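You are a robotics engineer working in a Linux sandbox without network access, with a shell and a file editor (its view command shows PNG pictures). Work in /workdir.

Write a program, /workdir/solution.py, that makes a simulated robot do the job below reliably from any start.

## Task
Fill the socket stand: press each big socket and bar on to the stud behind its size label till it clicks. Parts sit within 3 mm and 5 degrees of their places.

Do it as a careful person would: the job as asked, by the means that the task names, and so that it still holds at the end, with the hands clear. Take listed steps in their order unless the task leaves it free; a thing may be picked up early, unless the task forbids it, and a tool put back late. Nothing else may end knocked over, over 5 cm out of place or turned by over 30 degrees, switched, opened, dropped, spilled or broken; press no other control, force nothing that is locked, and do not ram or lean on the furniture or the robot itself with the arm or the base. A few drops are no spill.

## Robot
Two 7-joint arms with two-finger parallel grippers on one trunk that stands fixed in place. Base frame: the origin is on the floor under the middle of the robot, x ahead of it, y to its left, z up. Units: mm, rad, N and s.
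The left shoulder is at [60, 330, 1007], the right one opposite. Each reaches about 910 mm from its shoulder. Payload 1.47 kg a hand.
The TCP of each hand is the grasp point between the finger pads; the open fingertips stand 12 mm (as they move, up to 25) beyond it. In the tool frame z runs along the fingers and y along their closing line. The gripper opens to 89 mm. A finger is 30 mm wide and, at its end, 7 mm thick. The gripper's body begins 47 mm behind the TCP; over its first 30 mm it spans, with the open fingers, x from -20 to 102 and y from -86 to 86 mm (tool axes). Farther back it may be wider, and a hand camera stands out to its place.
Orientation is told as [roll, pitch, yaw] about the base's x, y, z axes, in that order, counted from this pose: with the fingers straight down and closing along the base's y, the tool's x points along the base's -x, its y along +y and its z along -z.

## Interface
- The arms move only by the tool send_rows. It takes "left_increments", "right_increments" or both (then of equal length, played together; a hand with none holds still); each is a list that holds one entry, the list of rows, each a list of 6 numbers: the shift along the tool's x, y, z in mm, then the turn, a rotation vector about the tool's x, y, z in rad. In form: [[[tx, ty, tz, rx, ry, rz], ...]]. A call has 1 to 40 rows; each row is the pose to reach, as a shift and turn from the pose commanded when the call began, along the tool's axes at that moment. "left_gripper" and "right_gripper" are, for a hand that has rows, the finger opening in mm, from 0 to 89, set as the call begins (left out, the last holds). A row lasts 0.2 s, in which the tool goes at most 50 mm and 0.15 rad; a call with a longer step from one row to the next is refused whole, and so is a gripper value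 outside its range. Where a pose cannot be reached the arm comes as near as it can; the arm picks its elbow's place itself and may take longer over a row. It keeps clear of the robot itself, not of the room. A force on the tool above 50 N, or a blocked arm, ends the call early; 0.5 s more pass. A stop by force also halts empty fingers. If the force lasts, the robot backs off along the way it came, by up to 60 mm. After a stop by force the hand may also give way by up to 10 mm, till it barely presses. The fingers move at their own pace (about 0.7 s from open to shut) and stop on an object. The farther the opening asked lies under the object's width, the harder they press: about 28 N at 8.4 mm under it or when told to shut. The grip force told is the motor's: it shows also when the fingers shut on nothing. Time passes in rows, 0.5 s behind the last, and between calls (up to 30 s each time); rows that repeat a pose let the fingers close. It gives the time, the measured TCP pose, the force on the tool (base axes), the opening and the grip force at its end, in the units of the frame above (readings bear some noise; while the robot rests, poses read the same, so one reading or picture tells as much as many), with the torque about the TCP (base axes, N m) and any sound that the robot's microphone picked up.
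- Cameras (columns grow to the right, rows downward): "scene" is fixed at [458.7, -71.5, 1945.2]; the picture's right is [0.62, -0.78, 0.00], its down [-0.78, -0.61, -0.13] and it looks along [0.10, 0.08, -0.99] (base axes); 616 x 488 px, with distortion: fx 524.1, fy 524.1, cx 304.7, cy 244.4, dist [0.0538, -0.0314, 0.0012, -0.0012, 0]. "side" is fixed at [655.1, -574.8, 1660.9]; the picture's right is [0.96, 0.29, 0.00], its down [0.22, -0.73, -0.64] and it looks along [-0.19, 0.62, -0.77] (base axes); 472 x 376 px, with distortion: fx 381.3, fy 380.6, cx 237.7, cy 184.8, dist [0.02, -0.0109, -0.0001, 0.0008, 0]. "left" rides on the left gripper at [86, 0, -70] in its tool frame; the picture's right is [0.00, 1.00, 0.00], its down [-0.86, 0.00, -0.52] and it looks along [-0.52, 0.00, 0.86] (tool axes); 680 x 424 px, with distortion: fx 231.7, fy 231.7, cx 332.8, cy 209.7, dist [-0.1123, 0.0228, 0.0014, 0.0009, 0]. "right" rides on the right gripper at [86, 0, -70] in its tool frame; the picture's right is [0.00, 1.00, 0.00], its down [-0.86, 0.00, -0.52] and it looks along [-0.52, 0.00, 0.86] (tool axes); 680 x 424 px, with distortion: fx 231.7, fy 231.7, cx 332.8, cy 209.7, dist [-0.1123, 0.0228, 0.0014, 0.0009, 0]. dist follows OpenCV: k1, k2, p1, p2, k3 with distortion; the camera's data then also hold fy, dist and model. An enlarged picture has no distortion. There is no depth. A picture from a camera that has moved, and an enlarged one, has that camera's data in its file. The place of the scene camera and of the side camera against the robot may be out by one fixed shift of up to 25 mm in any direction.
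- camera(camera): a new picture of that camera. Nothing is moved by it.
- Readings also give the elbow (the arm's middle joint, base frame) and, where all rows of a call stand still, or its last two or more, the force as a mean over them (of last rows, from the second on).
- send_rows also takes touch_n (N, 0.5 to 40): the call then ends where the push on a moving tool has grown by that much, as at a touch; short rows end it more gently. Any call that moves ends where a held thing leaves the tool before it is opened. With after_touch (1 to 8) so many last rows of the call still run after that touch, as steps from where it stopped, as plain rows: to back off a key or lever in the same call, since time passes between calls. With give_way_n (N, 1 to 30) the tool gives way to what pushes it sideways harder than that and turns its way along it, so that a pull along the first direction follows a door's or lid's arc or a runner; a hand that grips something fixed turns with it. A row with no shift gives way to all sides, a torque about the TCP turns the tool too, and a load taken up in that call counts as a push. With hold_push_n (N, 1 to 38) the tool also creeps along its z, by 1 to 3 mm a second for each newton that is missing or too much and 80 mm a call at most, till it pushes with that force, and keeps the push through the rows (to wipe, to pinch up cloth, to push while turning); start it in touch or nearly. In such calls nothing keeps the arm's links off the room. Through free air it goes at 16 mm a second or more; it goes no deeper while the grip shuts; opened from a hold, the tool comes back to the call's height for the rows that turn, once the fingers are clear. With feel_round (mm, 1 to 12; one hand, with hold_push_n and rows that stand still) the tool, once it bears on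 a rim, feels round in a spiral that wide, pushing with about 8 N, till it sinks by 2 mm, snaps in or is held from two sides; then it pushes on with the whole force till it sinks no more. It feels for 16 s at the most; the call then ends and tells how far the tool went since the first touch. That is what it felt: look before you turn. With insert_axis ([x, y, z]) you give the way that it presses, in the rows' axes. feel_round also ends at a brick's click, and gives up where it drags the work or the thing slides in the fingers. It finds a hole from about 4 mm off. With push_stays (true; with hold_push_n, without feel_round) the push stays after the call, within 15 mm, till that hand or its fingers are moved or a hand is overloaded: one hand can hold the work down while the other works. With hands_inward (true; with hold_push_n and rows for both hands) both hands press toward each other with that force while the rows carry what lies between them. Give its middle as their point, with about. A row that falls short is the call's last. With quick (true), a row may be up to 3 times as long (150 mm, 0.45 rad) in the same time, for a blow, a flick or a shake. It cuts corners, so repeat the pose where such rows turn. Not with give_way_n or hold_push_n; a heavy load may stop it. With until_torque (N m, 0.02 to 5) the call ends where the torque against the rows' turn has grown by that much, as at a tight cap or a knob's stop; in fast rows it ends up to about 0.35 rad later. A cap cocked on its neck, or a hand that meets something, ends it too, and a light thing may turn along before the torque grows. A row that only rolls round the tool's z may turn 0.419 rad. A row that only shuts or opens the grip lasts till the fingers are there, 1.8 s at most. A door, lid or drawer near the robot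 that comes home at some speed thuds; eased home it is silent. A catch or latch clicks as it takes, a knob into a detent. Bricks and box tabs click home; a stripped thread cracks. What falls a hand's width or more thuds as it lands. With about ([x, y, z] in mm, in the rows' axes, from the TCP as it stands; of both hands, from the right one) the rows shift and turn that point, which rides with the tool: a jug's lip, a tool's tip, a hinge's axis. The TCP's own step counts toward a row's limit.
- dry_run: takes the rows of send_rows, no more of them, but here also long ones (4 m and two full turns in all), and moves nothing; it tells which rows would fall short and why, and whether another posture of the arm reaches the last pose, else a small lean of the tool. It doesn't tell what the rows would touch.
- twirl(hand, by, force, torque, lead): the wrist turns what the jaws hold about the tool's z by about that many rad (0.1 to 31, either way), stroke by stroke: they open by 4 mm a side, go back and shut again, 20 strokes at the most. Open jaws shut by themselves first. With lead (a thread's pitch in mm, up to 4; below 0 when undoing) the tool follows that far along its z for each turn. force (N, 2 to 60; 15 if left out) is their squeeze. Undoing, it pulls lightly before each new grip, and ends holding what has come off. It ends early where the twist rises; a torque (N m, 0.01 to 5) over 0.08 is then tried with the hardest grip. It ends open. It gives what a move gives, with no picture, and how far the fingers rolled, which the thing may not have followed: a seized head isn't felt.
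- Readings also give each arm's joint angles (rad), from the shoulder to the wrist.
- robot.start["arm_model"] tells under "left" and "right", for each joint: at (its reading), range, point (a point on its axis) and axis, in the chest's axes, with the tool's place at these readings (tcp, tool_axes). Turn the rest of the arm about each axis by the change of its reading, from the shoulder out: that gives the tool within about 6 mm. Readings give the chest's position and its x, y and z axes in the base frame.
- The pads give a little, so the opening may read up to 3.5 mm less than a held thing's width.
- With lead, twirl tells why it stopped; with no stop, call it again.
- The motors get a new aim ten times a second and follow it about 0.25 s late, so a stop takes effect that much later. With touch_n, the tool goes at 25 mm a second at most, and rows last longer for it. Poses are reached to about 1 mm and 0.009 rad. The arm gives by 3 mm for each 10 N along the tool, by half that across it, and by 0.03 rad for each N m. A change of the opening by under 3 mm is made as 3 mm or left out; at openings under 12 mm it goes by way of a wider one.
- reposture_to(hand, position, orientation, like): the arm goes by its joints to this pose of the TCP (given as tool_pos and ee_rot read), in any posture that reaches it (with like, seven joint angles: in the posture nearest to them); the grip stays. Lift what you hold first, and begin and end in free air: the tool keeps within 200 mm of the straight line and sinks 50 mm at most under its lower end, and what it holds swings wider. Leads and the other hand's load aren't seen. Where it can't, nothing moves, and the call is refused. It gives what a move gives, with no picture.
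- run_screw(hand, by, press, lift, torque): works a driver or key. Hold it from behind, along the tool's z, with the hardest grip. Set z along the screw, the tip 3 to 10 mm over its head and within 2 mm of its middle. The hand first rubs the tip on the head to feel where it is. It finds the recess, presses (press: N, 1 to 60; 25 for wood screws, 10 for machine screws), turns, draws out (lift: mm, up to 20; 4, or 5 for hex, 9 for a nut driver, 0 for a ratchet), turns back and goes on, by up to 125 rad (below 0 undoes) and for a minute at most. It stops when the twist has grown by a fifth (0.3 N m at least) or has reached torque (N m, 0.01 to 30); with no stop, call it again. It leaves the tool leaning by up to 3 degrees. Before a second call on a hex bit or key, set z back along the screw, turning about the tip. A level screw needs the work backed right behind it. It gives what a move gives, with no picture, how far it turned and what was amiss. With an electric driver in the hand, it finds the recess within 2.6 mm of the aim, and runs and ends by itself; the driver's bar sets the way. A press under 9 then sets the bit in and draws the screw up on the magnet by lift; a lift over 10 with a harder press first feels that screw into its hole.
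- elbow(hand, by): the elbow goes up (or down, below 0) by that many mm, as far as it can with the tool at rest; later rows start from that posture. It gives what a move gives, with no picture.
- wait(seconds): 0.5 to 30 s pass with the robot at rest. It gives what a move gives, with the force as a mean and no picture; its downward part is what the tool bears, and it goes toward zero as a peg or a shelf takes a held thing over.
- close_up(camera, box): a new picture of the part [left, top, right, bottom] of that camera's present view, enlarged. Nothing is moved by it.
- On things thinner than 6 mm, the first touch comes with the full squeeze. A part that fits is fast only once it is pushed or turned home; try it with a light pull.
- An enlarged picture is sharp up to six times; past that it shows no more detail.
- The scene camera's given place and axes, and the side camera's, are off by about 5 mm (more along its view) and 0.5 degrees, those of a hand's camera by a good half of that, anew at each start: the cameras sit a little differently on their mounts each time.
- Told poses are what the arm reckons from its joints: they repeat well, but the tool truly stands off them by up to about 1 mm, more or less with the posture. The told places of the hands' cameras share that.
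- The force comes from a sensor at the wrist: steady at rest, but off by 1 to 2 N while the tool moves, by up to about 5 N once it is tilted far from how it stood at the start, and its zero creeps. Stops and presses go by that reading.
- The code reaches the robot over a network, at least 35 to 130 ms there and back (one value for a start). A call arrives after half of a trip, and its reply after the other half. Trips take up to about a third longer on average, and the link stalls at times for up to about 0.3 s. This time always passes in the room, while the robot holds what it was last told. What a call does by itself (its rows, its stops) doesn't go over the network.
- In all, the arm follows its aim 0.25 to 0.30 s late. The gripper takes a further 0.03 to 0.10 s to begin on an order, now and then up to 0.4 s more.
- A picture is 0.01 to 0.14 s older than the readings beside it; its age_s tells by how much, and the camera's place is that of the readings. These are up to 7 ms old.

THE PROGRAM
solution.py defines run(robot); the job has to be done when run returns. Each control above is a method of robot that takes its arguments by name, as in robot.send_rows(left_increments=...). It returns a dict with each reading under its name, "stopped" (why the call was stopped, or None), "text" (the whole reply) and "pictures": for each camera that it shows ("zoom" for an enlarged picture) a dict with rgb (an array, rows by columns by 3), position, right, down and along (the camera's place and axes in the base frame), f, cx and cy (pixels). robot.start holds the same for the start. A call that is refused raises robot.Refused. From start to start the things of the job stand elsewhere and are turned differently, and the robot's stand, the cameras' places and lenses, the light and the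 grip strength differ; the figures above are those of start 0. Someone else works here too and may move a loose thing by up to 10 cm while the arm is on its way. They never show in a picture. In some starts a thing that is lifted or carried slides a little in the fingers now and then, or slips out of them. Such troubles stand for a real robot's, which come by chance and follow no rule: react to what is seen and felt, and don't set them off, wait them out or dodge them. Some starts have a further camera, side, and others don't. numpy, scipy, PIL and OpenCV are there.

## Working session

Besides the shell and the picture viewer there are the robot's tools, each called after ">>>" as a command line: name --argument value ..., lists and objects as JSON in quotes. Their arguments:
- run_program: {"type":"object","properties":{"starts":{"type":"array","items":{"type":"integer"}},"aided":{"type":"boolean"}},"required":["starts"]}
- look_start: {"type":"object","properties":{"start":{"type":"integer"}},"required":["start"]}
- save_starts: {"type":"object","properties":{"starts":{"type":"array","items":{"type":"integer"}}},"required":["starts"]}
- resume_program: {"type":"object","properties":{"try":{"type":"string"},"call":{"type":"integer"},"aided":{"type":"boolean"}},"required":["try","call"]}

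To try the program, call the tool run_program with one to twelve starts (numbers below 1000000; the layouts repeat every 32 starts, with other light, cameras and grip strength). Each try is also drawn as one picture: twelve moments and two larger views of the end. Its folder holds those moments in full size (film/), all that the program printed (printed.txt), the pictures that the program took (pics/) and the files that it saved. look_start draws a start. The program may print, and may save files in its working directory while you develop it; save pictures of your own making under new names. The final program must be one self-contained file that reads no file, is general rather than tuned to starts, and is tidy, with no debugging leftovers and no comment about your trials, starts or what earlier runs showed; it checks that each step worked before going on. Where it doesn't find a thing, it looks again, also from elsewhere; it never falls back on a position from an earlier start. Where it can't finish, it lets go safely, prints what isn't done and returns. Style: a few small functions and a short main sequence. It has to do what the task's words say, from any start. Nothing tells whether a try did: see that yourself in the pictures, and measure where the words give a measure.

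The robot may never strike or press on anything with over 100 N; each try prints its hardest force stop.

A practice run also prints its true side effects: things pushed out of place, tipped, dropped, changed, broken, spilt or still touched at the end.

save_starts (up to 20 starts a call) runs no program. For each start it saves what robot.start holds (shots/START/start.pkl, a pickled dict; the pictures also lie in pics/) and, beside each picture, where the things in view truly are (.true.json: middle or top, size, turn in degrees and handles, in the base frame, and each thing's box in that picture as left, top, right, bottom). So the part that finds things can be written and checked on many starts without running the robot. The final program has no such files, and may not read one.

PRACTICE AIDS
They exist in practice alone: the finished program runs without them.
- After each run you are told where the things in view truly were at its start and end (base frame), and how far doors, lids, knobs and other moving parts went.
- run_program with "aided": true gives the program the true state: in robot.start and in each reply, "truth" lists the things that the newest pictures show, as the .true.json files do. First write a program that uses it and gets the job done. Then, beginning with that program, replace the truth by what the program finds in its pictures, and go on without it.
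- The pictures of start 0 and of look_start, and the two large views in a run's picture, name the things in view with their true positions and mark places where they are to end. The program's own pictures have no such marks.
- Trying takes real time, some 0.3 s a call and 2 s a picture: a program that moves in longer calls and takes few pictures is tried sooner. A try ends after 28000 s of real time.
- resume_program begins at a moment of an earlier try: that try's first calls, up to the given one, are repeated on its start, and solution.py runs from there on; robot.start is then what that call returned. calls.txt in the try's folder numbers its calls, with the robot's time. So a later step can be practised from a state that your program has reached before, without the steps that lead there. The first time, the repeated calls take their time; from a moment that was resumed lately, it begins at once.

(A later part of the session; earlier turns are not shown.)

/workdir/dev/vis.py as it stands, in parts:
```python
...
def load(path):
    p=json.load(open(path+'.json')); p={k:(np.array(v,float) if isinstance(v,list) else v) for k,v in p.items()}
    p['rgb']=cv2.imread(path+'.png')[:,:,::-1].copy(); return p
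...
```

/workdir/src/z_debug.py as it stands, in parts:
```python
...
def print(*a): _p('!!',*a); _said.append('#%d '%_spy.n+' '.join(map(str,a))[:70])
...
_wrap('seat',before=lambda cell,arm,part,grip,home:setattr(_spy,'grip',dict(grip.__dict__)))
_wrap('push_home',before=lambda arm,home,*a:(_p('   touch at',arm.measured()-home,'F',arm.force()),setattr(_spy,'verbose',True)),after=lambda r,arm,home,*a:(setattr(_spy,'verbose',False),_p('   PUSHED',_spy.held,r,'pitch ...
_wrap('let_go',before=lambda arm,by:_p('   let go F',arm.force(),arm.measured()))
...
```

>>> run_program --starts '[0,4,2,7]' --aided true

```text
start 0: the program ran to its end; ended at 865 s after 616 calls; force stops 0; side effects: none; picture: runs/013_start0/film.png
truly, at the start (base frame, mm): socket stand middle [626.0, 72.0, 916.0], turned -84.0 degrees; short ten millimetre socket middle [589.0, 294.0, 919.0], turned -76.0 degrees; short twelve millimetre socket middle [553.0, 392.0, 919.0], turned -72.0 degrees; short thirteen millimetre socket middle [621.0, -245.0, 919.0], turned -71.0 degrees; short fourteen millimetre socket middle [574.0, -182.0, 911.0], turned 74.0 degrees; short fifteen millimetre socket middle [493.0, -142.0, 919.0], turned -128.0 degrees; short seventeen millimetre socket middle [675.0, -254.0, 919.0], turned -133.0 degrees; short nineteen millimetre socket middle [518.0, 304.0, 919.0], turned -95.0 degrees; short twenty-two millimetre socket middle [611.0, 349.0, 919.0], turned -86.0 degrees; deep thirteen millimetre socket middle [652.0, -185.0, 938.0], turned -87.0 degrees; deep seventeen millimetre socket middle [688.0, 326.0, 938.0], turned -91.0 degrees; deep nineteen millimetre socket middle [561.0, 450.0, 913.0], turned -49.0 degrees; deep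 twenty-one millimetre socket middle [644.0, 300.0, 938.0], turned -84.0 degrees; deep twenty-four millimetre socket middle [681.0, 430.0, 938.0], turned -94.0 degrees; short half-inch bar middle [762.0, -290.0, 937.0], turned -75.0 degrees; long half-inch bar middle [572.0, -272.0, 962.0], turned -64.0 degrees
truly, at the end (base frame, mm): socket stand middle [627.0, 72.0, 916.0], turned -84.0 degrees; short ten millimetre socket middle [585.0, 222.0, 939.0], turned -83.0 degrees; short twelve millimetre socket middle [589.0, 179.0, 939.0], turned -175.0 degrees; short thirteen millimetre socket middle [594.0, 135.0, 939.0], turned 4.0 degrees; short fourteen millimetre socket middle [598.0, 91.0, 939.0], turned -84.0 degrees; short fifteen millimetre socket middle [603.0, 47.0, 939.0], turned -83.0 degrees; short seventeen millimetre socket middle [608.0, 4.0, 939.0], turned -84.0 degrees; short nineteen millimetre socket middle [612.0, -40.0, 939.0], turned -176.0 degrees; short twenty-two millimetre socket middle [617.0, -84.0, 939.0], turned -86.0 degrees; deep thirteen millimetre socket middle [653.0, 225.0, 959.0], turned -84.0 degrees; deep seventeen millimetre socket middle [658.0, 176.0, 959.0], turned -172.0 degrees; deep nineteen millimetre socket middle [663.0, 126.0, 959.0], turned 7.0 degrees; deep twenty-one millimetre socket middle [668.0, 77.0, 959.0], turned -83.0 degrees; deep twenty-four millimetre socket middle [673.0, 27.0, 959.0], turned -172.0 degrees; short half-inch bar middle [679.0, -23.0, 958.0], turned 4.0 degrees; long half-inch bar middle [684.0, -73.0, 983.0], turned -84.0 degrees
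#138 13 did not click | #381 17 deep did not click | #615 Not on their studs: none | VERDICT ALL SEATED | calls 616 pics 121 clock 865 cpu 44 elbow 1119

start 4: the program ran to its end; ended at 1210 s after 862 calls; force stops 0; side effects: none; picture: runs/013_start4/film.png
truly, at the start (base frame, mm): socket stand middle [555.0, 130.0, 916.0], turned -90.0 degrees; short ten millimetre socket middle [663.0, 286.0, 919.0], turned -99.0 degrees; short twelve millimetre socket middle [483.0, 424.0, 919.0], turned -99.0 degrees; short thirteen millimetre socket middle [513.0, -177.0, 919.0], turned -76.0 degrees; short fourteen millimetre socket middle [599.0, -97.0, 919.0], turned -86.0 degrees; short fifteen millimetre socket middle [493.0, -113.0, 919.0], turned -78.0 degrees; short seventeen millimetre socket middle [569.0, -194.0, 919.0], turned -88.0 degrees; short nineteen millimetre socket middle [513.0, 359.0, 919.0], turned -78.0 degrees; short twenty-two millimetre socket middle [568.0, 397.0, 915.0], turned -115.0 degrees; deep thirteen millimetre socket middle [776.0, -10.0, 938.0], turned -124.0 degrees; deep seventeen millimetre socket middle [647.0, 417.0, 912.0], turned -179.0 degrees; deep nineteen millimetre socket middle [541.0, 471.0, 938.0], turned -71.0 degrees; deep twenty-one millimetre socket middle [690.0, 369.0, 938.0], turned -75.0 degrees; deep twenty-four millimetre socket middle [680.0, 483.0, 938.0], turned -56.0 degrees; short half-inch bar middle [643.0, -190.0, 910.0], turned 120.0 degrees; long half-inch bar middle [697.0, -70.0, 962.0], turned -95.0 degrees
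truly, at the end (base frame, mm): socket stand middle [555.0, 130.0, 916.0], turned -90.0 degrees; short ten millimetre socket middle [529.0, 284.0, 939.0], turned -179.0 degrees; short twelve millimetre socket middle [529.0, 240.0, 939.0], turned 179.0 degrees; short thirteen millimetre socket middle [529.0, 196.0, 939.0], turned -89.0 degrees; short fourteen millimetre socket middle [529.0, 152.0, 939.0], turned -88.0 degrees; short fifteen millimetre socket middle [529.0, 108.0, 939.0], turned -89.0 degrees; short seventeen millimetre socket middle [529.0, 65.0, 940.0], turned -90.0 degrees; short nineteen millimetre socket middle [529.0, 20.0, 939.0], turned -178.0 degrees; short twenty-two millimetre socket middle [529.0, -24.0, 939.0], turned 179.0 degrees; deep thirteen millimetre socket middle [597.0, 280.0, 959.0], turned -178.0 degrees; deep seventeen millimetre socket middle [597.0, 230.0, 959.0], turned 179.0 degrees; deep nineteen millimetre socket middle [543.0, 472.0, 938.0], turned -75.0 degrees; deep twenty-one millimetre socket middle [597.0, 131.0, 959.0], turned -89.0 degrees; deep twenty-four millimetre socket middle [597.0, 81.0, 959.0], turned -91.0 degrees; short half-inch bar middle [597.0, 30.0, 958.0], turned 0.0 degrees; long half-inch bar middle [597.0, -20.0, 983.0], turned -90.0 degrees
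#206 17 did not click | #348 13 deep did not click | #415 19 deep did not click | #695 the stand is not where it was | #750 the stand is not where it was | #821 19 deep did not click | #861 Not on their studs: ['19 deep'] | VERDICT 17 [1. 1. 1.] t3; 19 deep [-53. 292. -20.] t0 | calls 862 pics 209 clock 1210 cpu 62 elbow 1001

start 2: the program ran to its end; ended at 1568 s after 1137 calls; force stops 0; side effects: none; picture: runs/013_start2/film.png
truly, at the start (base frame, mm): socket stand middle [569.0, 73.0, 916.0], turned -99.0 degrees; short ten millimetre socket middle [600.0, 301.0, 911.0], turned 153.0 degrees; short twelve millimetre socket middle [561.0, 427.0, 911.0], turned 1.0 degrees; short thirteen millimetre socket middle [495.0, -257.0, 911.0], turned 59.0 degrees; short fourteen millimetre socket middle [632.0, -175.0, 919.0], turned -127.0 degrees; short fifteen millimetre socket middle [512.0, -153.0, 919.0], turned -108.0 degrees; short seventeen millimetre socket middle [598.0, -221.0, 919.0], turned -83.0 degrees; short nineteen millimetre socket middle [506.0, 319.0, 919.0], turned -106.0 degrees; short twenty-two millimetre socket middle [579.0, 365.0, 919.0], turned -112.0 degrees; deep thirteen millimetre socket middle [722.0, -62.0, 938.0], turned -69.0 degrees; deep seventeen millimetre socket middle [673.0, 375.0, 938.0], turned -71.0 degrees; deep nineteen millimetre socket middle [623.0, 427.0, 938.0], turned -118.0 degrees; deep twenty-one millimetre socket middle [655.0, 309.0, 938.0], turned -86.0 degrees; deep twenty-four millimetre socket middle [694.0, 432.0, 938.0], turned -90.0 degrees; short half-inch bar middle [681.0, -251.0, 910.0], turned 115.0 degrees; long half-inch bar middle [741.0, -137.0, 962.0],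 turned -61.0 degrees
truly, at the end (base frame, mm): socket stand middle [569.0, 73.0, 916.0], turned -99.0 degrees; short ten millimetre socket middle [568.0, 229.0, 939.0], turned 172.0 degrees; short twelve millimetre socket middle [561.0, 186.0, 939.0], turned 170.0 degrees; short thirteen millimetre socket middle [554.0, 142.0, 939.0], turned 171.0 degrees; short fourteen millimetre socket middle [547.0, 99.0, 939.0], turned -100.0 degrees; short fifteen millimetre socket middle [540.0, 56.0, 939.0], turned -100.0 degrees; short seventeen millimetre socket middle [533.0, 12.0, 939.0], turned -9.0 degrees; short nineteen millimetre socket middle [526.0, -31.0, 939.0], turned 170.0 degrees; short twenty-two millimetre socket middle [519.0, -75.0, 939.0], turned 170.0 degrees; deep thirteen millimetre socket middle [721.0, -64.0, 938.0], turned -74.0 degrees; deep seventeen millimetre socket middle [626.0, 165.0, 959.0], turned -101.0 degrees; deep nineteen millimetre socket middle [618.0, 116.0, 959.0], turned 173.0 degrees; deep twenty-one millimetre socket middle [610.0, 67.0, 959.0], turned 169.0 degrees; deep twenty-four millimetre socket middle [603.0, 17.0, 958.0], turned 169.0 degrees; short half-inch bar middle [600.0, -253.0, 937.0], turned -59.0 degrees; long half-inch bar middle [587.0, -82.0, 983.0], turned -11.0 degrees
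#390 17 deep did not click | #524 the stand is not where it was | #588 bar 125 did not click | #644 the stand is not where it was | #723 the stand is not where it was | #787 bar 125 did not click | #843 the stand is not where it was | #897 the stand is not where it was | #961 bar 125 did not click | #1017 the stand is not where it was | #1071 the stand is not where it was | #1136 Not on their studs: ['13 deep', 'bar 75'] | VERDICT 13 deep [  88. -279.  -20.] t0; bar 75 [   6. -221.  -20.] t0 | calls 1137 pics 331 clock 1568 cpu 98 elbow 954

start 7: the program ran to its end; ended at 489 s after 349 calls; force stops 0; side effects: none; picture: runs/013_start7/film.png
truly, at the start (base frame, mm): socket stand middle [531.0, 126.0, 916.0], turned -93.0 degrees; short ten millimetre socket middle [544.0, 360.0, 919.0], turned -80.0 degrees; short twelve millimetre socket middle [467.0, 406.0, 919.0], turned -101.0 degrees; short thirteen millimetre socket middle [472.0, -198.0, 919.0], turned -91.0 degrees; short fourteen millimetre socket middle [545.0, -100.0, 911.0], turned 104.0 degrees; short fifteen millimetre socket middle [439.0, -113.0, 919.0], turned -91.0 degrees; short seventeen millimetre socket middle [519.0, -155.0, 919.0], turned -121.0 degrees; short nineteen millimetre socket middle [448.0, 355.0, 919.0], turned -120.0 degrees; short twenty-two millimetre socket middle [511.0, 404.0, 919.0], turned -89.0 degrees; deep thirteen millimetre socket middle [717.0, -64.0, 938.0], turned -107.0 degrees; deep seventeen millimetre socket middle [617.0, 410.0, 912.0], turned -179.0 degrees; deep nineteen millimetre socket middle [535.0, 472.0, 938.0], turned -111.0 degrees; deep twenty-one millimetre socket middle [618.0, 355.0, 938.0], turned -102.0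 degrees; deep twenty-four millimetre socket middle [651.0, 492.0, 938.0], turned -58.0 degrees; short half-inch bar middle [640.0, -181.0, 910.0], turned -27.0 degrees; long half-inch bar middle [659.0, -78.0, 962.0], turned -97.0 degrees
truly, at the end (base frame, mm): socket stand middle [531.0, 126.0, 916.0], turned -93.0 degrees; short ten millimetre socket middle [514.0, 281.0, 939.0], turned -5.0 degrees; short twelve millimetre socket middle [480.0, 371.0, 919.0], turned -135.0 degrees; short thirteen millimetre socket middle [509.0, 193.0, 939.0], turned -94.0 degrees; short fourteen millimetre socket middle [459.0, -140.0, 919.0], turned 129.0 degrees; short fifteen millimetre socket middle [504.0, 105.0, 939.0], turned -92.0 degrees; short seventeen millimetre socket middle [501.0, 62.0, 939.0], turned -92.0 degrees; short nineteen millimetre socket middle [475.0, 205.0, 930.0], turned 161.0 degrees; short twenty-two millimetre socket middle [496.0, -26.0, 939.0], turned 175.0 degrees; deep thirteen millimetre socket middle [717.0, -64.0, 938.0], turned -107.0 degrees; deep seventeen millimetre socket middle [617.0, 410.0, 912.0], turned -179.0 degrees; deep nineteen millimetre socket middle [535.0, 472.0, 938.0], turned -111.0 degrees; deep twenty-one millimetre socket middle [618.0, 355.0, 938.0], turned -102.0 degrees; deep twenty-four millimetre socket middle [651.0, 492.0, 938.0], turned -58.0 degrees; short half-inch bar middle [640.0, -181.0, 910.0], turned -27.0 degrees; long half-inch bar middle [659.0, -78.0, 962.0], turned -97.0 degrees
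#337 the left arm was stopped: out of reach | #338 the left arm was stopped: out of reach | #339 the left arm was stopped: out of reach | #340 the left arm was stopped: out of reach | #341 the left arm was stopped: out of reach | #342 the left arm was stopped: out of reach | #343 the left arm was stopped: out of reach | #344 the left arm was stopped: out of reach | #345 the left arm was stopped: out of reach | #346 the left arm was stopped: out of reach | #347 the left arm was stopped: out of reach | CRASH (other.rest)
    ~~~~~~~~^^^^^^^^^^^^
  File "solution.py", line 465, in go
    raise Setback(f'the {self.side} arm was stopped: {stopped}')
<run_path>.Setback: the left arm was stopped: out of reach
 | VERDICT 12 [-30. 134. -20.] t0; 14 [ -46. -289.  -20.] t0; 19 [-24. 187.  -9.] t0; 13 deep [ 137. -338.  -20.] t0; 17 deep [ 40. 186. -46.] t90; 19 deep [-40. 298. -20.] t0; 21 deep [ 46. 231. -20.] t0; 24 deep [ 81. 418. -20.] t0; bar 75 [  73. -205.  -48.] t94; bar 125 [ 95. -52. -20.] t0 | calls 349 pics 87 clock 489 cpu 43 elbow 1192
```

```bash
cd /workdir; for s in 0 4 2; do echo "--- $s"; grep -E 'INHAND|touch at|PUSHED' runs/013_start$s/dbg.txt | sed -E 's/   stand (True|False) \[[^]]*\] /\1 /; s/array//; s/ +/ /g; s/touch at/T/' | paste -sd' ' | sed -E 's/(depth [-0-9.]+)/\1\n/g' | grep -E 'False|pitch [23]0|deep|bar' | cut -c1-330; done
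```

```text
--- 0
 True labels 5 off [ 1.3 0.7 1.7 -0.1 0.4] INHAND (([ 0.5, -0.5, -0.5]), 0, 0)  T [ 0.6 0.7 11. -0.3 0.3] F [-1.2 -0.1 -0.5]  PUSHED 13 False pitch 20 depth -9.4
 True labels 5 off [-0.4 -0.6 0.9 -0.1 -0. ] INHAND (([0.5, 0.3, 1.3]), 0, 0)  T [-0.2 -1. 9.6 0. 0. ] F [ 0.6 0.4 -0.1]  PUSHED 13 deep True pitch 30 depth -0.0
 True labels 2 off [ 0. 0.5 0.1 0. -0.2] INHAND (([-1.8, 0.3, 0.9]), 0, -1)  T [ 1. 0.6 12.6 -0.1 -0.2] F [0.6 1.1 0.7]  PUSHED 17 deep False pitch 10 depth -9.1
 True labels 6 off [ 0. -0.6 -1.7 -0.1 -0.2] INHAND (([0.7, 0. , 0.7]), 0, 0)  T [-0.1 -1.3 10.1 -0.1 -0.2] F [ 1.2 0. -0.5]  PUSHED 21 deep True pitch 10 depth -0.1
 True labels 3 off [-0.1 1.1 0.2 0.3 -0.1] INHAND (([0.6, 0.7, 0.1]), 1, 1)  T [ 0. 0.7 10.8 0.1 -0.1] F [ 0.9 0. -0.4]  PUSHED 24 deep True pitch 20 depth -12.5
 True labels 4 off [-0.1 1.9 4.5 0.1 0.2] INHAND (([-1.8, -1.2, -3.8]), 1, -1)  T [-0.1 1.5 11.6 0.3 0.2] F [-1. 0.2 -1.5]  PUSHED bar 75 True pitch 20 depth -6.3
 True labels 3 off [ 0.5 -0.1 -0.6 -0.2 0. ] INHAND (([ 0.4, -0. , 0.1]), 0, 2)  T [ 0.2 -0.6 10.2 0.3 -0. ] F [ 1.2 1.4 -0.4]  PUSHED 19 deep True pitch 10 depth 0.1
 True labels 4 off [-2.1 2.4 1.9 0.2 -0.1] INHAND (([-0.5, -0.5, -0.4]), 0, 1)  T [-1.5 1.3 9.4 0.1 -0.2] F [ 0. -0.6 -1.6]  PUSHED bar 125 True pitch 20 depth -4.1
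 True labels 5 off [ 0.5 0.6 0.7 -0.2 0.3] INHAND (([-0.7, -0.3, 0.3]), 0, 1)  T [-0.2 1.3 9.5 -0. 0.2] F [-0.7 -0.1 0. ]  PUSHED 13 True pitch 30 depth -4.1
 True labels 3 off [-1. -0.5 0. -0.4 0. ] INHAND (([ 0.2, -0.5, 2.3]), 1, 0)  T [ 0. -0.4 9.8 -0.2 -0. ] F [ 2.8 2.2 -0.4]  PUSHED 17 deep True pitch 10 depth -1.7
--- 4
 True labels 5 off [ 0.1 0.5 -0. -0.3 -0.1] INHAND (([ 1.8, 0.2, -0.8]), 0, 0)  T [-0. 0.8 9.5 -0.1 -0.1] F [-0.2 -0.1 -0.2]  PUSHED 17 False pitch 0 depth -8.7
 True labels 3 off [-1.6 0.4 0.9 0.5 0.1] INHAND (([ 2.3, -0.2, 0.9]), 0, -4)  T [-0.1 -0.4 11.5 0. 0.1] F [-0.2 -1.1 -1.1]  PUSHED 13 deep False pitch 30 depth -2.2
 True labels 6 off [-0.1 -0.5 0. -0. -0. ] INHAND (([-1.3, 0.2, 1. ]), 0, 0)  T [ 0.4 -0.5 10.8 -0.1 -0.1] F [-0.7 -1.1 -1.5]  PUSHED 19 deep False pitch 0 depth -9.5
 True labels 6 off [0.1 0.6 0.1 0.2 0.1] INHAND (([-0.7, -0.8, 0.6]), 0, 1)  T [ 0.1 -0.3 10. 0.2 0.1] F [-0.4 -1.8 -2.4]  PUSHED 21 deep True pitch 10 depth 0.2
 True labels 4 off [-0.1 1. 1.2 0. 0. ] INHAND (([-0.7, 0.3, -1.4]), 1, 0)  T [-0.6 0.6 11.9 0. -0.1] F [-1.3 -1.1 -3.1]  PUSHED 24 deep True pitch 10 depth 2.2
 True labels 2 off [-0.4 -1.3 -1.8 0.2 -0. ] INHAND (([1. , 0.5, 0.7]), 0, -2)  T [ 0.2 -1.3 9.9 0.4 0.1] F [-0.4 -1.1 -1.5]  PUSHED 17 deep True pitch 0 depth 0.3
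 True labels 3 off [ 0.3 0.3 -0.5 -0.2 -0.1] INHAND (([ 0.2, -0.2, 1. ]), 1, -1)  T [ 0.2 -0. 7.8 0.3 -0.2] F [-0.2 -0.4 -1.5]  PUSHED bar 75 True pitch 10 depth -1.9
 True labels 2 off [-0.5 -0.9 -1.1 -0.2 0.1] INHAND (([1.5, 0.2, 1.7]), 0, 0)  T [-0.4 0.3 0.1 0.1 0.1] F [-0.7 -0.4 -1. ]  PUSHED bar 125 True pitch 20 depth -2.7
 True labels 4 off [ 0. -1.2 0.8 -0.1 -0.1] INHAND (([2.3, 0. , 1. ]), 0, 1)  T [ 0.7 -0.1 9.7 -0.2 -0. ] F [-0.5 -0.7 -1.7]  PUSHED 13 deep True pitch 10 depth 0.2
 False labels 1 off [-0.4 -0.7 0. -0. -0.1] INHAND (([-1. , -0.2, 0.8]), 1, 1) False labels 1 off [ 0.3 -0.6 -1.1 0.1 -0.1] INHAND (([-0.7, 0. , 0.9]), 0, -1) True labels 2 off [ 1.4 0.6 0.5 0.2 -0. ] INHAND (([-1.4, 0.4, 1.3]), 0, 0)  T [ 2. 0. 12.8 0.4 -0.1] F [-1.4 -0.6 -2.9]  PUSHED 19 deep False pitch 0 depth -2.6
--- 2
 False labels 0 off [0.2 0.8 0.3 0. 0.1] INHAND (([0.6, 0.1, 1. ]), 0, 0) True labels 5 off [-1.7 -0.3 0.4 0.5 -0.2] INHAND (([ 4.7, -0.8, 0.9]), 0, 6)  T [-1.6 -0.5 12.7 0.6 -0.1] F [-0.1 -0.3 0.7]  PUSHED 17 deep False pitch 0 depth -6.9
 True labels 2 off [-0.6 0.4 0.7 -0.2 -0. ] INHAND (([-1. , -0.2, 1.9]), 0, 1)  T [ 0.2 -0.3 8. -0.3 0. ] F [-0.4 -0.4 -0.2]  PUSHED 19 deep True pitch 0 depth -1.2
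 True labels 3 off [-0.5 0.7 0.6 0.1 0.2] INHAND (([ 0. , -0.8, 0.9]), 0, -1)  T [-0.6 0.5 9.6 -0.1 0.2] F [-0.6 0.1 -0.8]  PUSHED 21 deep True pitch 0 depth -2.3
 True labels 4 off [-0. 0.2 -0.9 -0. 0. ] INHAND (([ 0.6, -0.2, -1.5]), 1, -3)  T [ 0.4 -0.2 11.8 -0.1 0. ] F [-0.8 -0.3 -1.5]  PUSHED 24 deep True pitch 10 depth 2.5
 False labels 1 off [-2.3 0.4 1. 0.1 -0. ] INHAND (([1.8, 0.2, 2. ]), 0, -1) True labels 5 off [ 0. -0.4 0.9 -0.1 -0.1] INHAND (([3. , 2. , 2.1]), 1, 0)  T [ 0.7 -1. 0.4 0.2 -0.1] F [ 0.2 -0.3 -2.6]  PUSHED bar 125 False pitch 20 depth -7.8
 False labels 0 off [-1.5 -1.7 1.2 -0.2 0. ] INHAND (([ 0.5, 0.2, -0.7]), 0, -1) True labels 2 off [-0.9 -0.4 0.8 -0. -0.1] INHAND (([ 1.5, -0.4, 0.7]), 0, 0)  T [-0.5 0. 9.3 0.1 -0.1] F [-1.1 0.1 0.1]  PUSHED 17 deep True pitch 0 depth -10.3
 False labels 1 off [ 0.3 1.7 2.3 -0.1 0.2] INHAND (([ 3.1, 1.9, -0.2]), 1, 1) True labels 5 off [-0.3 -0.4 -1.5 0.1 -0. ] INHAND (([2.8, 1.1, 2.6]), 0, -2)  T [-0. 0. -1.5 -0. -0. ] F [ 0. 0.4 -3.1]  PUSHED bar 125 False pitch 20 depth -9.1
 False labels 0 off [ 0.9 0.5 0. -0.2 -0.2] INHAND (([-0.6, -0.3, 0.4]), 0, 0) False labels 1 off [-0.3 1.2 0.4 -0.1 0.2] INHAND (([3.8, 2. , 0.2]), 0, -1) True labels 4 off [-0. -0.7 0.3 -0.2 0.2] INHAND (([3. , 1.7, 2.3]), 0, -1)  T [ 0.1 -0.3 0.3 0.1 0.2] F [-0.1 0.4 -3. ]  PUSHED bar 125 False pitch 20 depth -8.1
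 False labels 0 off [-1.8 -0.6 1.4 -0.5 0.1] INHAND (([ 2.3, -0.5, 0. ]), 0, -2) False labels 1 off [-1.7 0.5 -0.9 0. 0. ] INHAND (([3.9, 1.6, 1.5]), 0, 0) True labels 5 off [ 0.5 -0.7 0.5 -0.3 -0. ] INHAND (([ 2.3, 1.1, -1.9]), 0, -2)  T [ 0.1 -0.3 10. 0. -0. ] F [-0.4 1.2 -3. ]  PUSHED bar 125 True pitch 20 depth -5.0
```

```bash
cd /workdir; grep -vE '^      #.* F .* gap [0-9.]+ +(snap)?$|let go|touch at|seen|PUSHED' runs/013_start7/dbg.txt | cut -c1-260 | sed -E 's/ +/ /g' | head -70
```

```text
stand [array([532.8, 127.1, 898.3, 266.8]), array([530.8, 126. , 900.8, 266.7])] mounts [array([ 2.4, 4. , -4.7, -0.1, -0.5, -0.4]), array([-2.2, -0.3, 0.9, 0.1, 0. , 0.1])]
survey #62 t=84: 10; 12; 13; 14(L); 15; 17; 19; 22; 13 deep; 17 deep(L); 19 deep; 21 deep; 24 deep; bar 75(L); bar 125;
== 10 #62 t=84
 plan left [544.5 362.3 938.5 -30. 0. ] -> [514.8 282.4 957.3 47.3 0. ] STUD
 picked #70 gap 22.1 err [-0.4 0.7 -0.5] yaw 0.5 tilt 0 off [ 0.2 0.3 0.2 0.1 -0.1]
 stand True [532.6 125.6 896.7 266.8] labels 6 off [-0. 0.4 -0.2 0. 0.1] INHAND (array([ 0.3, -0. , 0.9]), 0, 0)
== 12 #83 t=122
 plan left [467.5 407.9 938.5 15. 0. ] -> [512.1 236.9 955.7 -65.2 0. ] STUD
 picked #92 gap 22.1 err [ 0.7 0.9 -0.5] yaw -2.0 tilt 0 off [ 0.2 -0.5 0.1 0.2 -0. ]
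 #93 [ 487.8 332.4 1016.6] F [ 0.4 0.3 -0.1] gap 0.0 stopped in row 9 (left hand): the held thing left the tool; the commanded pose is now the measured one 
!! the left arm was stopped: stopped in row 9 (left hand): the held thing left the tool; the commanded pose is now the measured one
survey #133 t=177: 12; 13; 14(L); 15; 17; 19; 22; 13 deep; 17 deep(L); 19 deep; 21 deep; 24 deep; bar 75(L); bar 125;
== 13 #133 t=177
 plan left [ 471.4 -198.1 938.5 -35. 10. ] -> [509.6 193. 955.7 -37.2 10. ] STUD
 picked #144 gap 21.6 err [-0.2 -0.1 -0.5] yaw 0.0 tilt 0 off [0.3 0.1 0.1 0.2 0. ]
 stand True [531.7 127.3 898.9 266.7] labels 6 off [-0.1 0. -0.2 0.4 -0.2] INHAND (array([-0.4, -0.3, 0.5]), 0, 0)
== 15 #157 t=222
 plan left [ 438.3 -113.2 938.5 -55. 0. ] -> [503.8 106.8 957.9 -57.3 0. ] STUD
 picked #169 gap 21.6 err [-1. 0.3 -0.5] yaw 0.0 tilt 0 off [0.9 0.8 0.1 0.2 0.2]
 stand True [532. 127. 899.1 266.6] labels 5 off [ 0.1 -0.7 0.3 0.3 -0. ] INHAND (array([ 1. , -0.5, -2.2]), 0, 0)
== 17 #182 t=259
 plan right [ 518.5 -155.1 938.5 30. 0. ] -> [500.3 61.7 959.8 57.7 0. ] STUD
 picked #192 gap 23.5 err [-2.1 -0.3 -0.5] yaw 0.0 tilt 0 off [-1.1 -0.9 -1.8 0.2 -0.1]
 stand True [530.9 125.3 900.5 266.8] labels 4 off [-1.7 -0.9 -3.3 0.1 0.1] INHAND (array([ 3.1, -0.9, 2.5]), 0, 0)
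== 19 #204 t=287
 plan left [448.8 356.8 938.5 35. 0. ] -> [ 498.9 18.7 958.1 -117.9 0. ] STUD
 picked #214 gap 26.5 err [ 1.5 0.7 -0.5] yaw -0.5 tilt 0 off [ 1.5 1.4 -0.9 -0.1 0.4]
 #215 [ 477. 172. 1016.3] F [-0.2 0.5 -0.4] gap 0.0 stopped in row 16 (left hand): the held thing left the tool; the commanded pose is now the measured one 
!! the left arm was stopped: stopped in row 16 (left hand): the held thing left the tool; the commanded pose is now the measured one
survey #255 t=351: 12; 14(L); 19?; 22; 13 deep; 17 deep(L); 19 deep; 21 deep; 24 deep; bar 75(L); bar 125;
 SURVEY MISS 19 [475.0, 205.0, 930.0] 0
== 22 #255 t=351
 plan left [511.2 405.4 938.5 35. 0. ] -> [496.4 -25.2 958.1 -60.4 0. ] STUD
 picked #263 gap 29.6 err [ 0.3 0.8 -0.5] yaw 1.0 tilt 0 off [-0.1 0.4 -0.1 -0.2 -0.2]
 stand True [532.1 127.1 899. 266.6] labels 4 off [ 0.1 0.6 -0.5 -0. 0.1] INHAND (array([-0.8, -0.1, -4.6]), 0, -2)
== 14 #277 t=388
 plan left [ 544.9 -101.6 927. -75.9 0. ] -> [ 461.9 -138.4 927. 40. 0. ] bench
 picked #289 gap 22.1 err [-0. 1.9 -0.5] yaw -44.0 tilt 90 off [ 0.3 1.2 0.4 0. -0.1]
== 14 #293 t=420
 plan left [ 455. -144.8 931.2 -141.7 -30. ] -> [ 444.2 -126.7 928.5 -40. 60. ] bench
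 picked #305 gap 21.6 err [ 1.5 1.5 -0.5] yaw -39.0 tilt 90 off [ 0.2 -0.2 -1.2 0.1 0.1]
== 14 #310 t=455
 #312 TEXT clock: 460.0 | left_tool_pos: [366.9, 414.8, 1171.4] | left_ee_rot: [0.0, 0.115, 3.067] | left_contact_force: [0.0, 0.3, -0.3] | left_wrist_torque: [-0.07, 0.0, -0.03] | left_finger_gap: 34.0 | left_gripper_force: 0.0 | left_joint angles: [1.38
!! the left arm was stopped: out of reach
 #313 TEXT clock: 460.8 | left_tool_pos: [366.9, 416.8, 1170.2] | left_ee_rot: [-0.002, 0.116, 3.075] | left_contact_force: [-0.4, 0.1, -0.4] | left_wrist_torque: [-0.04, -0.08, -0.02] | left_finger_gap: 34.0 | left_gripper_force: 0.1 | left_joint angles:
!! the left arm was stopped: out of reach
 #314 TEXT clock: 461.6 | left_tool_pos: [366.9, 419.1, 1169.3] | left_ee_rot: [0.0, 0.116, 3.075] | left_contact_force: [0.1, -0.1, -0.3] | left_wrist_torque: [-0.01, 0.0, -0.02] | left_finger_gap: 34.0 | left_gripper_force: 0.1 | left_joint angles: [1.3
!! the left arm was stopped: out of reach
 #315 TEXT clock: 462.4 | left_tool_pos: [365.8, 420.5, 1169.1] | left_ee_rot: [-0.009, 0.11, 3.084] | left_contact_force: [-0.3, 0.2, -0.8] | left_wrist_torque: [-0.06, -0.06, -0.01] | left_finger_gap: 34.0 | left_gripper_force: 0.2 | left_joint angles: 
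!! the left arm was stopped: out of reach
 #316 TEXT clock: 463.2 | left_tool_pos: [365.5, 423.1, 1168.0] | left_ee_rot: [-0.007, 0.11, 3.084] | left_contact_force: [0.1, 0.4, -0.7] | left_wrist_torque: [-0.07, -0.01, -0.02] | left_finger_gap: 34.0 | left_gripper_force: 0.0 | left_joint angles: [
!! the left arm was stopped: out of reach
 #317 TEXT clock: 464.0 | left_tool_pos: [365.5, 425.6, 1167.9] | left_ee_rot: [-0.007, 0.11, 3.093] | left_contact_force: [0.0, -0.2, -0.4] | left_wrist_torque: [0.0, -0.01, -0.01] | left_finger_gap: 34.0 | left_gripper_force: 0.1 | left_joint angles: [1
!! the left arm was stopped: out of reach
 #318 TEXT clock: 464.8 | left_tool_pos: [364.7, 426.4, 1167.0] | left_ee_rot: [-0.007, 0.11, 3.093] | left_contact_force: [0.0, -0.2, -0.4] | left_wrist_torque: [0.0, -0.02, -0.01] | left_finger_gap: 34.0 | left_gripper_force: 0.0 | left_joint angles: [1
!! the left arm was stopped: out of reach
 #319 TEXT clock: 465.6 | left_tool_pos: [364.5, 428.6, 1165.8] | left_ee_rot: [-0.007, 0.11, 3.093] | left_contact_force: [-0.3, 0.2, -0.8] | left_wrist_torque: [-0.06, -0.06, -0.03] | left_finger_gap: 34.0 | left_gripper_force: 0.1 | left_joint angles: 
!! the left arm was stopped: out of reach
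 #320 TEXT clock: 466.4 | left_tool_pos: [364.6, 430.8, 1165.8] | left_ee_rot: [-0.002, 0.103, 3.101] | left_contact_force: [0.2, 0.1, -0.9] | left_wrist_torque: [-0.02, 0.01, -0.02] | left_finger_gap: 34.0 | left_gripper_force: 0.1 | left_joint angles: [
!! the left arm was stopped: out of reach
 #321 TEXT clock: 467.2 | left_tool_pos: [364.0, 431.9, 1164.7] | left_ee_rot: [-0.002, 0.103, 3.101] | left_contact_force: [0.2, 0.1, -0.7] | left_wrist_torque: [-0.04, 0.01, -0.03] | left_finger_gap: 34.0 | left_gripper_force: 0.0 | left_joint angles: [
!! the left arm was stopped: out of reach
 #322 TEXT clock: 468.0 | left_tool_pos: [363.8, 434.1, 1164.8] | left_ee_rot: [-0.002, 0.103, 3.101] | left_contact_force: [-0.2, 0.1, -0.5] | left_wrist_torque: [-0.03, -0.06, -0.02] | left_finger_gap: 34.0 | left_gripper_force: 0.1 | left_joint angles:
!! the left arm was stopped: out of reach
 #323 TEXT clock: 468.8 | left_tool_pos: [363.1, 434.9, 1164.9] | left_ee_rot: [-0.002, 0.103, 3.11] | left_contact_force: [-0.1, -0.1, -0.6] | left_wrist_torque: [-0.01, -0.04, -0.03] | left_finger_gap: 34.0 | left_gripper_force: 0.1 | left_joint angles:
!! the left arm was stopped: out of reach
 #324 TEXT clock: 469.6 | left_tool_pos: [363.2, 436.3, 1163.6] | left_ee_rot: [-0.002, 0.103, 3.11] | left_contact_force: [0.2, 0.3, -0.6] | left_wrist_torque: [-0.06, 0.01, -0.02] | left_finger_gap: 34.0 | left_gripper_force: 0.1 | left_joint angles: [1
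!! the left arm was stopped: out of reach
 #325 TEXT clock: 470.4 | left_tool_pos: [362.9, 436.9, 1163.8] | left_ee_rot: [-0.002, 0.103, 3.11] | left_contact_force: [0.0, 0.3, -0.6] | left_wrist_torque: [-0.06, -0.02, -0.02] | left_finger_gap: 34.0 | left_gripper_force: 0.1 | left_joint angles: [
!! the left arm was stopped: out of reach
```

```bash
cd /workdir; grep -n 'TEXT' runs/013_start*/dbg.txt | awk -F: '{print $1}' | uniq -c; python3 - <<'E'
import pickle
s=pickle.load(open('shots/0/start.pkl','rb'))
for side in ('left','right'):
    print(side,[(round(j['at'],2),j['range']) for j in s['arm_model'][side]['joints']] if 'joints' in s['arm_model'][side] else s['arm_model'][side])
E
for k in "4 17 " "0 13 " "4 19.deep" "2 bar.125"; do set -- $k; echo "--- $k"; grep -B16 -A2 -m1 "PUSHED $2 False" runs/013_start$1/dbg.txt | grep -E '^      #|touch at' | sed -E 's/ +/ /g' | cut -c1-110; done
```

```text
      1 runs/013_start0/dbg.txt
     37 runs/013_start7/dbg.txt
left {'at': [0.821, -0.22427, -0.17575, 1.58005, -0.03962, 1.78216, -2.50071], 'range': [[-3.05433, 3.05433], [-2.02458, 2.05949], [-3.05433, 3.05433], [-0.05236, 3.15905], [-3.05433, 3.05433], [-1.65806, 3.10669], [-3.05433, 3.05433]], 'point': [[60.0, 330.0, 0.0], [60.0, 330.0, 0.0], [15.6, 377.7, 285.7], [56.6, 347.1, 297.2], [313.8, 159.0, 444.8], [313.8, 159.0, 444.8], [374.7, 113.5, 347.8]], 'axis': [[0.0, 0.0, -1.0], [0.7318, 0.6815, 0.0], [0.1516, -0.1628, -0.975], [0.6043, 0.7958, -0.0389], [-0.7835, 0.5848, -0.21], [0.5981, 0.8014, -0.0001], [-0.0001, 0.0003, 1.0]], 'slides': [False, False, False, False, False, False, False], 'tcp': [374.8, 113.5, 198.0], 'tool_axes': [[-1.0, 0.0003, -0.0001], [0.0003, 1.0, -0.0003], [0.0001, -0.0003, -1.0]]}
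right {'at': [1.17042, -0.56968, -0.44157, 1.85528, -0.23841, 1.80484, -2.40506], 'range': [[-3.05433, 3.05433], [-2.02458, 2.05949], [-3.05433, 3.05433], [-0.05236, 3.15905], [-3.05433, 3.05433], [-1.65806, 3.10669], [-3.05433, 3.05433]], 'point': [[60.0, -330.0, 0.0], [60.0, -330.0, 0.0], [-1.6, -475.5, 246.7], [34.6, -447.5, 272.3], [281.2, -249.4, 424.9], [281.2, -249.4, 424.9], [337.5, -198.3, 327.9]], 'axis': [[0.0, 0.0, 1.0], [-0.9209, 0.3898, 0.0], [-0.2102, -0.4967, 0.8421], [-0.6923, 0.6838, 0.2305], [0.7216, 0.6524, 0.2317], [-0.6708, 0.7417, 0.0008], [-0.0007, 0.0005, -1.0]], 'slides': [False, False, False, False, False, False, False], 'tcp': [337.4, -198.3, 178.1], 'tool_axes': [[-1.0, 0.0012, 0.0007], [0.0012, 1.0, 0.0005], [-0.0007, 0.0005, -1.0]]}
--- 4 17 
 touch at [-0. 0.8 9.5 -0.1 -0.1] F [-0.2 -0.1 -0.2]
 #192 [529. 63.7 967.8] F [-0.8 -0.8 3.2] gap 23.6 
 #193 [529. 63.9 965.4] F [-0.8 -0.8 3.9] gap 23.6 
 #194 [529. 63.8 964.9] F [-1.5 -1.6 7. ] gap 23.6 
 #195 [529.1 63.6 964.2] F [-2.7 -2.6 9.7] gap 23.6 
 #196 [529.1 63.6 963.8] F [-3.9 -3.9 13.8] gap 23.6 
 #197 [529.1 64. 963.1] F [-5.3 -5.2 16. ] gap 23.6 
 #198 [529.1 64.8 957.9] F [-3.6 -2.3 13. ] gap 23.6 
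 #199 [529.6 65.2 955.7] F [-4. -2.6 14.8] gap 23.6 
 #200 [529.3 65.4 950.7] F [-1.9 0.4 10.4] gap 23.6 
 #201 [529.6 65.5 950.3] F [ 2.7 4.4 -2. ] gap 23.6 
--- 0 13 
 touch at [ 0.6 0.7 11. -0.3 0.3] F [-1.2 -0.1 -0.5]
 #120 [594.9 135.4 969.5] F [-3.6 -1.6 3.1] gap 22.0 
 #121 [594.4 136.5 968.2] F [-3.9 -0.4 4.9] gap 22.0 
 #122 [594.3 136.3 968.1] F [-4. -0.6 7.7] gap 22.0 
 #123 [594.2 136.3 968. ] F [-4.6 -1.1 9.5] gap 22.0 
 #124 [594.1 137.6 966.3] F [-4.2 -0.1 11.2] gap 21.7 
 #125 [594.1 138.4 963.8] F [-3.3 1. 11.2] gap 21.7 
 #126 [594.1 138.4 963.7] F [-4.7 0.2 14.8] gap 21.7 
 #127 [594.2 138.8 960.3] F [-5. 0.6 15. ] gap 22.0 
 #128 [594.1 139.2 959.5] F [-5.9 -0.5 16.5] gap 22.0 
 #129 [594.2 139.1 954.2] F [-5.4 0.7 14. ] gap 22.0 
 #130 [594.1 139.1 953.7] F [-6. -0.3 16.6] gap 22.0 
 #131 [594.2 139.3 949.4] F [-5.6 0.1 15.6] gap 21.7 
 #132 [594.4 139.4 949.5] F [ 1.7 7.3 -1.5] gap 21.7 
--- 4 19.deep
 touch at [ 0.4 -0.5 10.8 -0.1 -0.1] F [-0.7 -1.1 -1.5]
 #400 [ 597.2 180.8 1005.7] F [-0.9 -1.8 1.9] gap 25.7 
 #401 [ 597.2 180.7 1005.6] F [-1.3 -1. 5.2] gap 25.7 
 #402 [ 597.7 180.8 1005.5] F [-2.2 -1.3 9.5] gap 25.7 
 #403 [ 598.4 180.6 1005.4] F [-2. -1.2 13. ] gap 25.7 
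 #404 [ 599.6 180.4 1003.9] F [-1.3 -1.1 15.2] gap 25.7 
 #405 [599.3 180. 999.5] F [ 1.1 -1.9 11.9] gap 25.7 
 #406 [599.6 180.4 996.6] F [ 0.3 -1.5 12.9] gap 25.7 
 #407 [599.5 180. 993. ] F [ 1.1 -1.6 12.2] gap 25.7 
 #408 [600. 180.3 991.8] F [ 0.7 -1. 15. ] gap 25.7 
 #409 [598.6 180.2 987.3] F [-1.6 -0.7 13.4] gap 25.7 
 #410 [597.5 180.6 987.3] F [ 1.2 -2.8 -1.3] gap 25.7 
--- 2 bar.125
 touch at [ 0.7 -1. 0.4 0.2 -0.1] F [ 0.2 -0.3 -2.6]
 #577 [ 587.9 -84.4 1033. ] F [ 0.1 -0.4 0.7] gap 16.4 
 #578 [ 587.8 -83.9 1032.8] F [-0.2 -0.8 5.9] gap 16.4 
 #579 [ 587.6 -83.3 1032.9] F [ 0.2 -0.1 9.2] gap 16.4 
 #580 [ 587.9 -82.8 1032.6] F [ 0.3 -0.1 11.8] gap 16.4 
 #581 [ 587.7 -82.9 1028.3] F [ 0.5 -0.4 10.6] gap 16.4 
 #582 [ 588.1 -82.8 1025.2] F [-0.1 -0.6 11. ] gap 16.4 
 #583 [ 587.7 -84.1 1025.6] F [ 0.6 0.1 -1.3] gap 16.4 
```

View /workdir/runs/013_start7/film.png

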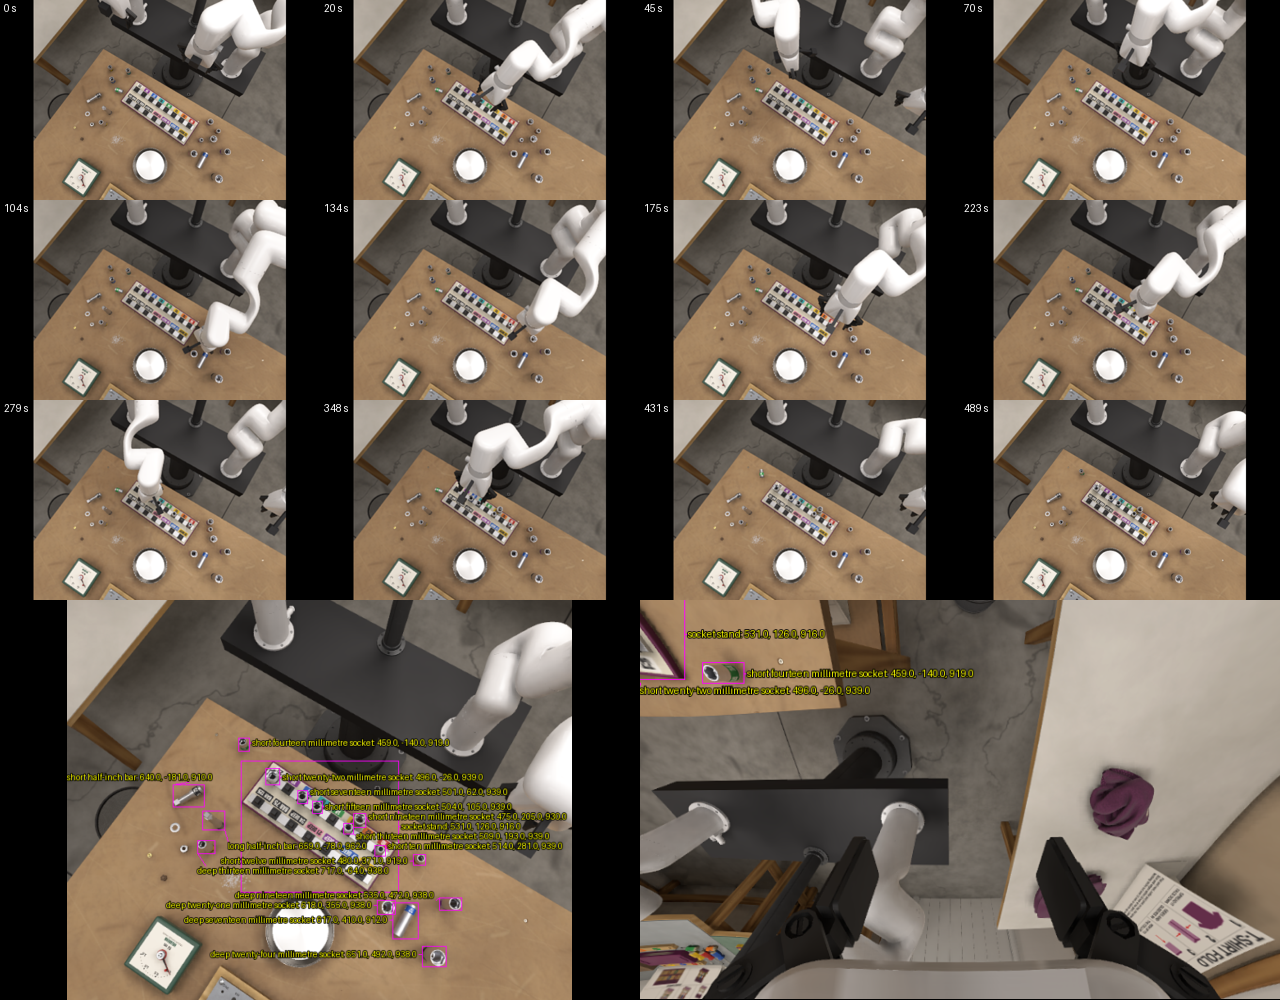

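```bash
cd /workdir; grep -h '\[truth\]' runs/013_start*/dbg.txt | cut -c1-150 | head -20; grep -A22 '== 17 #' runs/013_start4/dbg.txt | tail -14 | sed -E 's/ +/ /g' | cut -c1-150
cat > tmp/exp1.py <<'E'
import numpy as np
from scipy.spatial.transform import Rotation
np.set_printoptions(precision=2,suppress=True,linewidth=200)
def run(robot):
    r=robot.start; print(r['left_joint angles'],r['left_elbow'],r['left_tool_pos'],r['left_ee_rot']); print(r['text'][-400:])
    r=robot.reposture_to(hand='left',position=[360,480,1180],orientation=[0,0,np.pi],like=[0,0,0,1.6,0,1.6,0])
    print(r['clock'],r['left_joint angles'],r['left_elbow'],r['left_tool_pos'],r['left_ee_rot'],r['stopped'])
    p=np.array([360,480,1180.]); A=np.diag([1,-1,-1.])
    for goal in ([600,300,1100],[620,50,1100],[620,50,1075],[500,400,1100],[500,400,1060]):
        goal=np.array(goal,float); n=int(np.linalg.norm(goal-p)/25)+1
        r=robot.send_rows(left_increments=[[[*((goal-p)*k/n@A),0,0,0] for k in range(1,n+1)]]); p=goal; out=[r['left_tool_pos']-goal]
        for k in range(3):
            r=robot.send_rows(left_increments=[[[0]*6]]); out.append(r['left_tool_pos']-goal)
        print(*out,np.degrees(r['left_ee_rot']))
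E
cp tmp/exp1.py solution.py
```

```text
   [truth] bar 75 moved [643.0, -190.0, 910.0] -> [647.0, -189.0, 911.0] tilt 91 yaw 120.0->32.0 (call 555)
 dry: right hand would fall short: row 5, 6 (row 5: joint 1 at its end (1 is at the shoulder); short by 12.0 mm and 0.07 rad; another posture of the a
 plan right [ 566.4 -196.8 938.2 55. 10. ] -> [528.6 63.1 958.8 57. 10. ] STUD
 picked #622 gap 23.6 err [-0.5 -1.8 -0.8] yaw -1.0 tilt 0 off [-1. 0.3 -1.2 -0.1 0.3]
 stand True [555.6 129.2 900. 270.4] labels 6 off [-0.1 0.3 -0.7 -0.2 0.3] INHAND (array([ 2.2, -0.4, 1.9]), 0, 1)
 touch at [ 0.3 0.2 8.7 -0.1 0.2] F [-0.2 -0.5 -1. ]
 #627 [528.9 63.6 966.5] F [-2.5 -0.6 2.3] gap 23.6 
 #628 [529. 63.4 963. ] F [-3.3 -1.2 3.1] gap 23.6 
 #629 [528.9 63.5 962.2] F [-4.2 -2.3 5.9] gap 23.6 
 #630 [528.7 63.5 961.2] F [-4.8 -3.9 10.1] gap 23.6 
 #631 [528.7 63.6 960.8] F [-5.5 -5.5 13.4] gap 23.6 
 #632 [529.2 64.2 956.9] F [-5.4 -4.2 14.6] gap 23.6 
 #633 [529. 64.1 956. ] F [-3.1 -3.3 13.8] gap 23.6 snap
 #634 [529.1 64.1 956. ] F [0.1 2.3 0.4] gap 23.6 
 PUSHED 17 True pitch 10 depth -3.0
```

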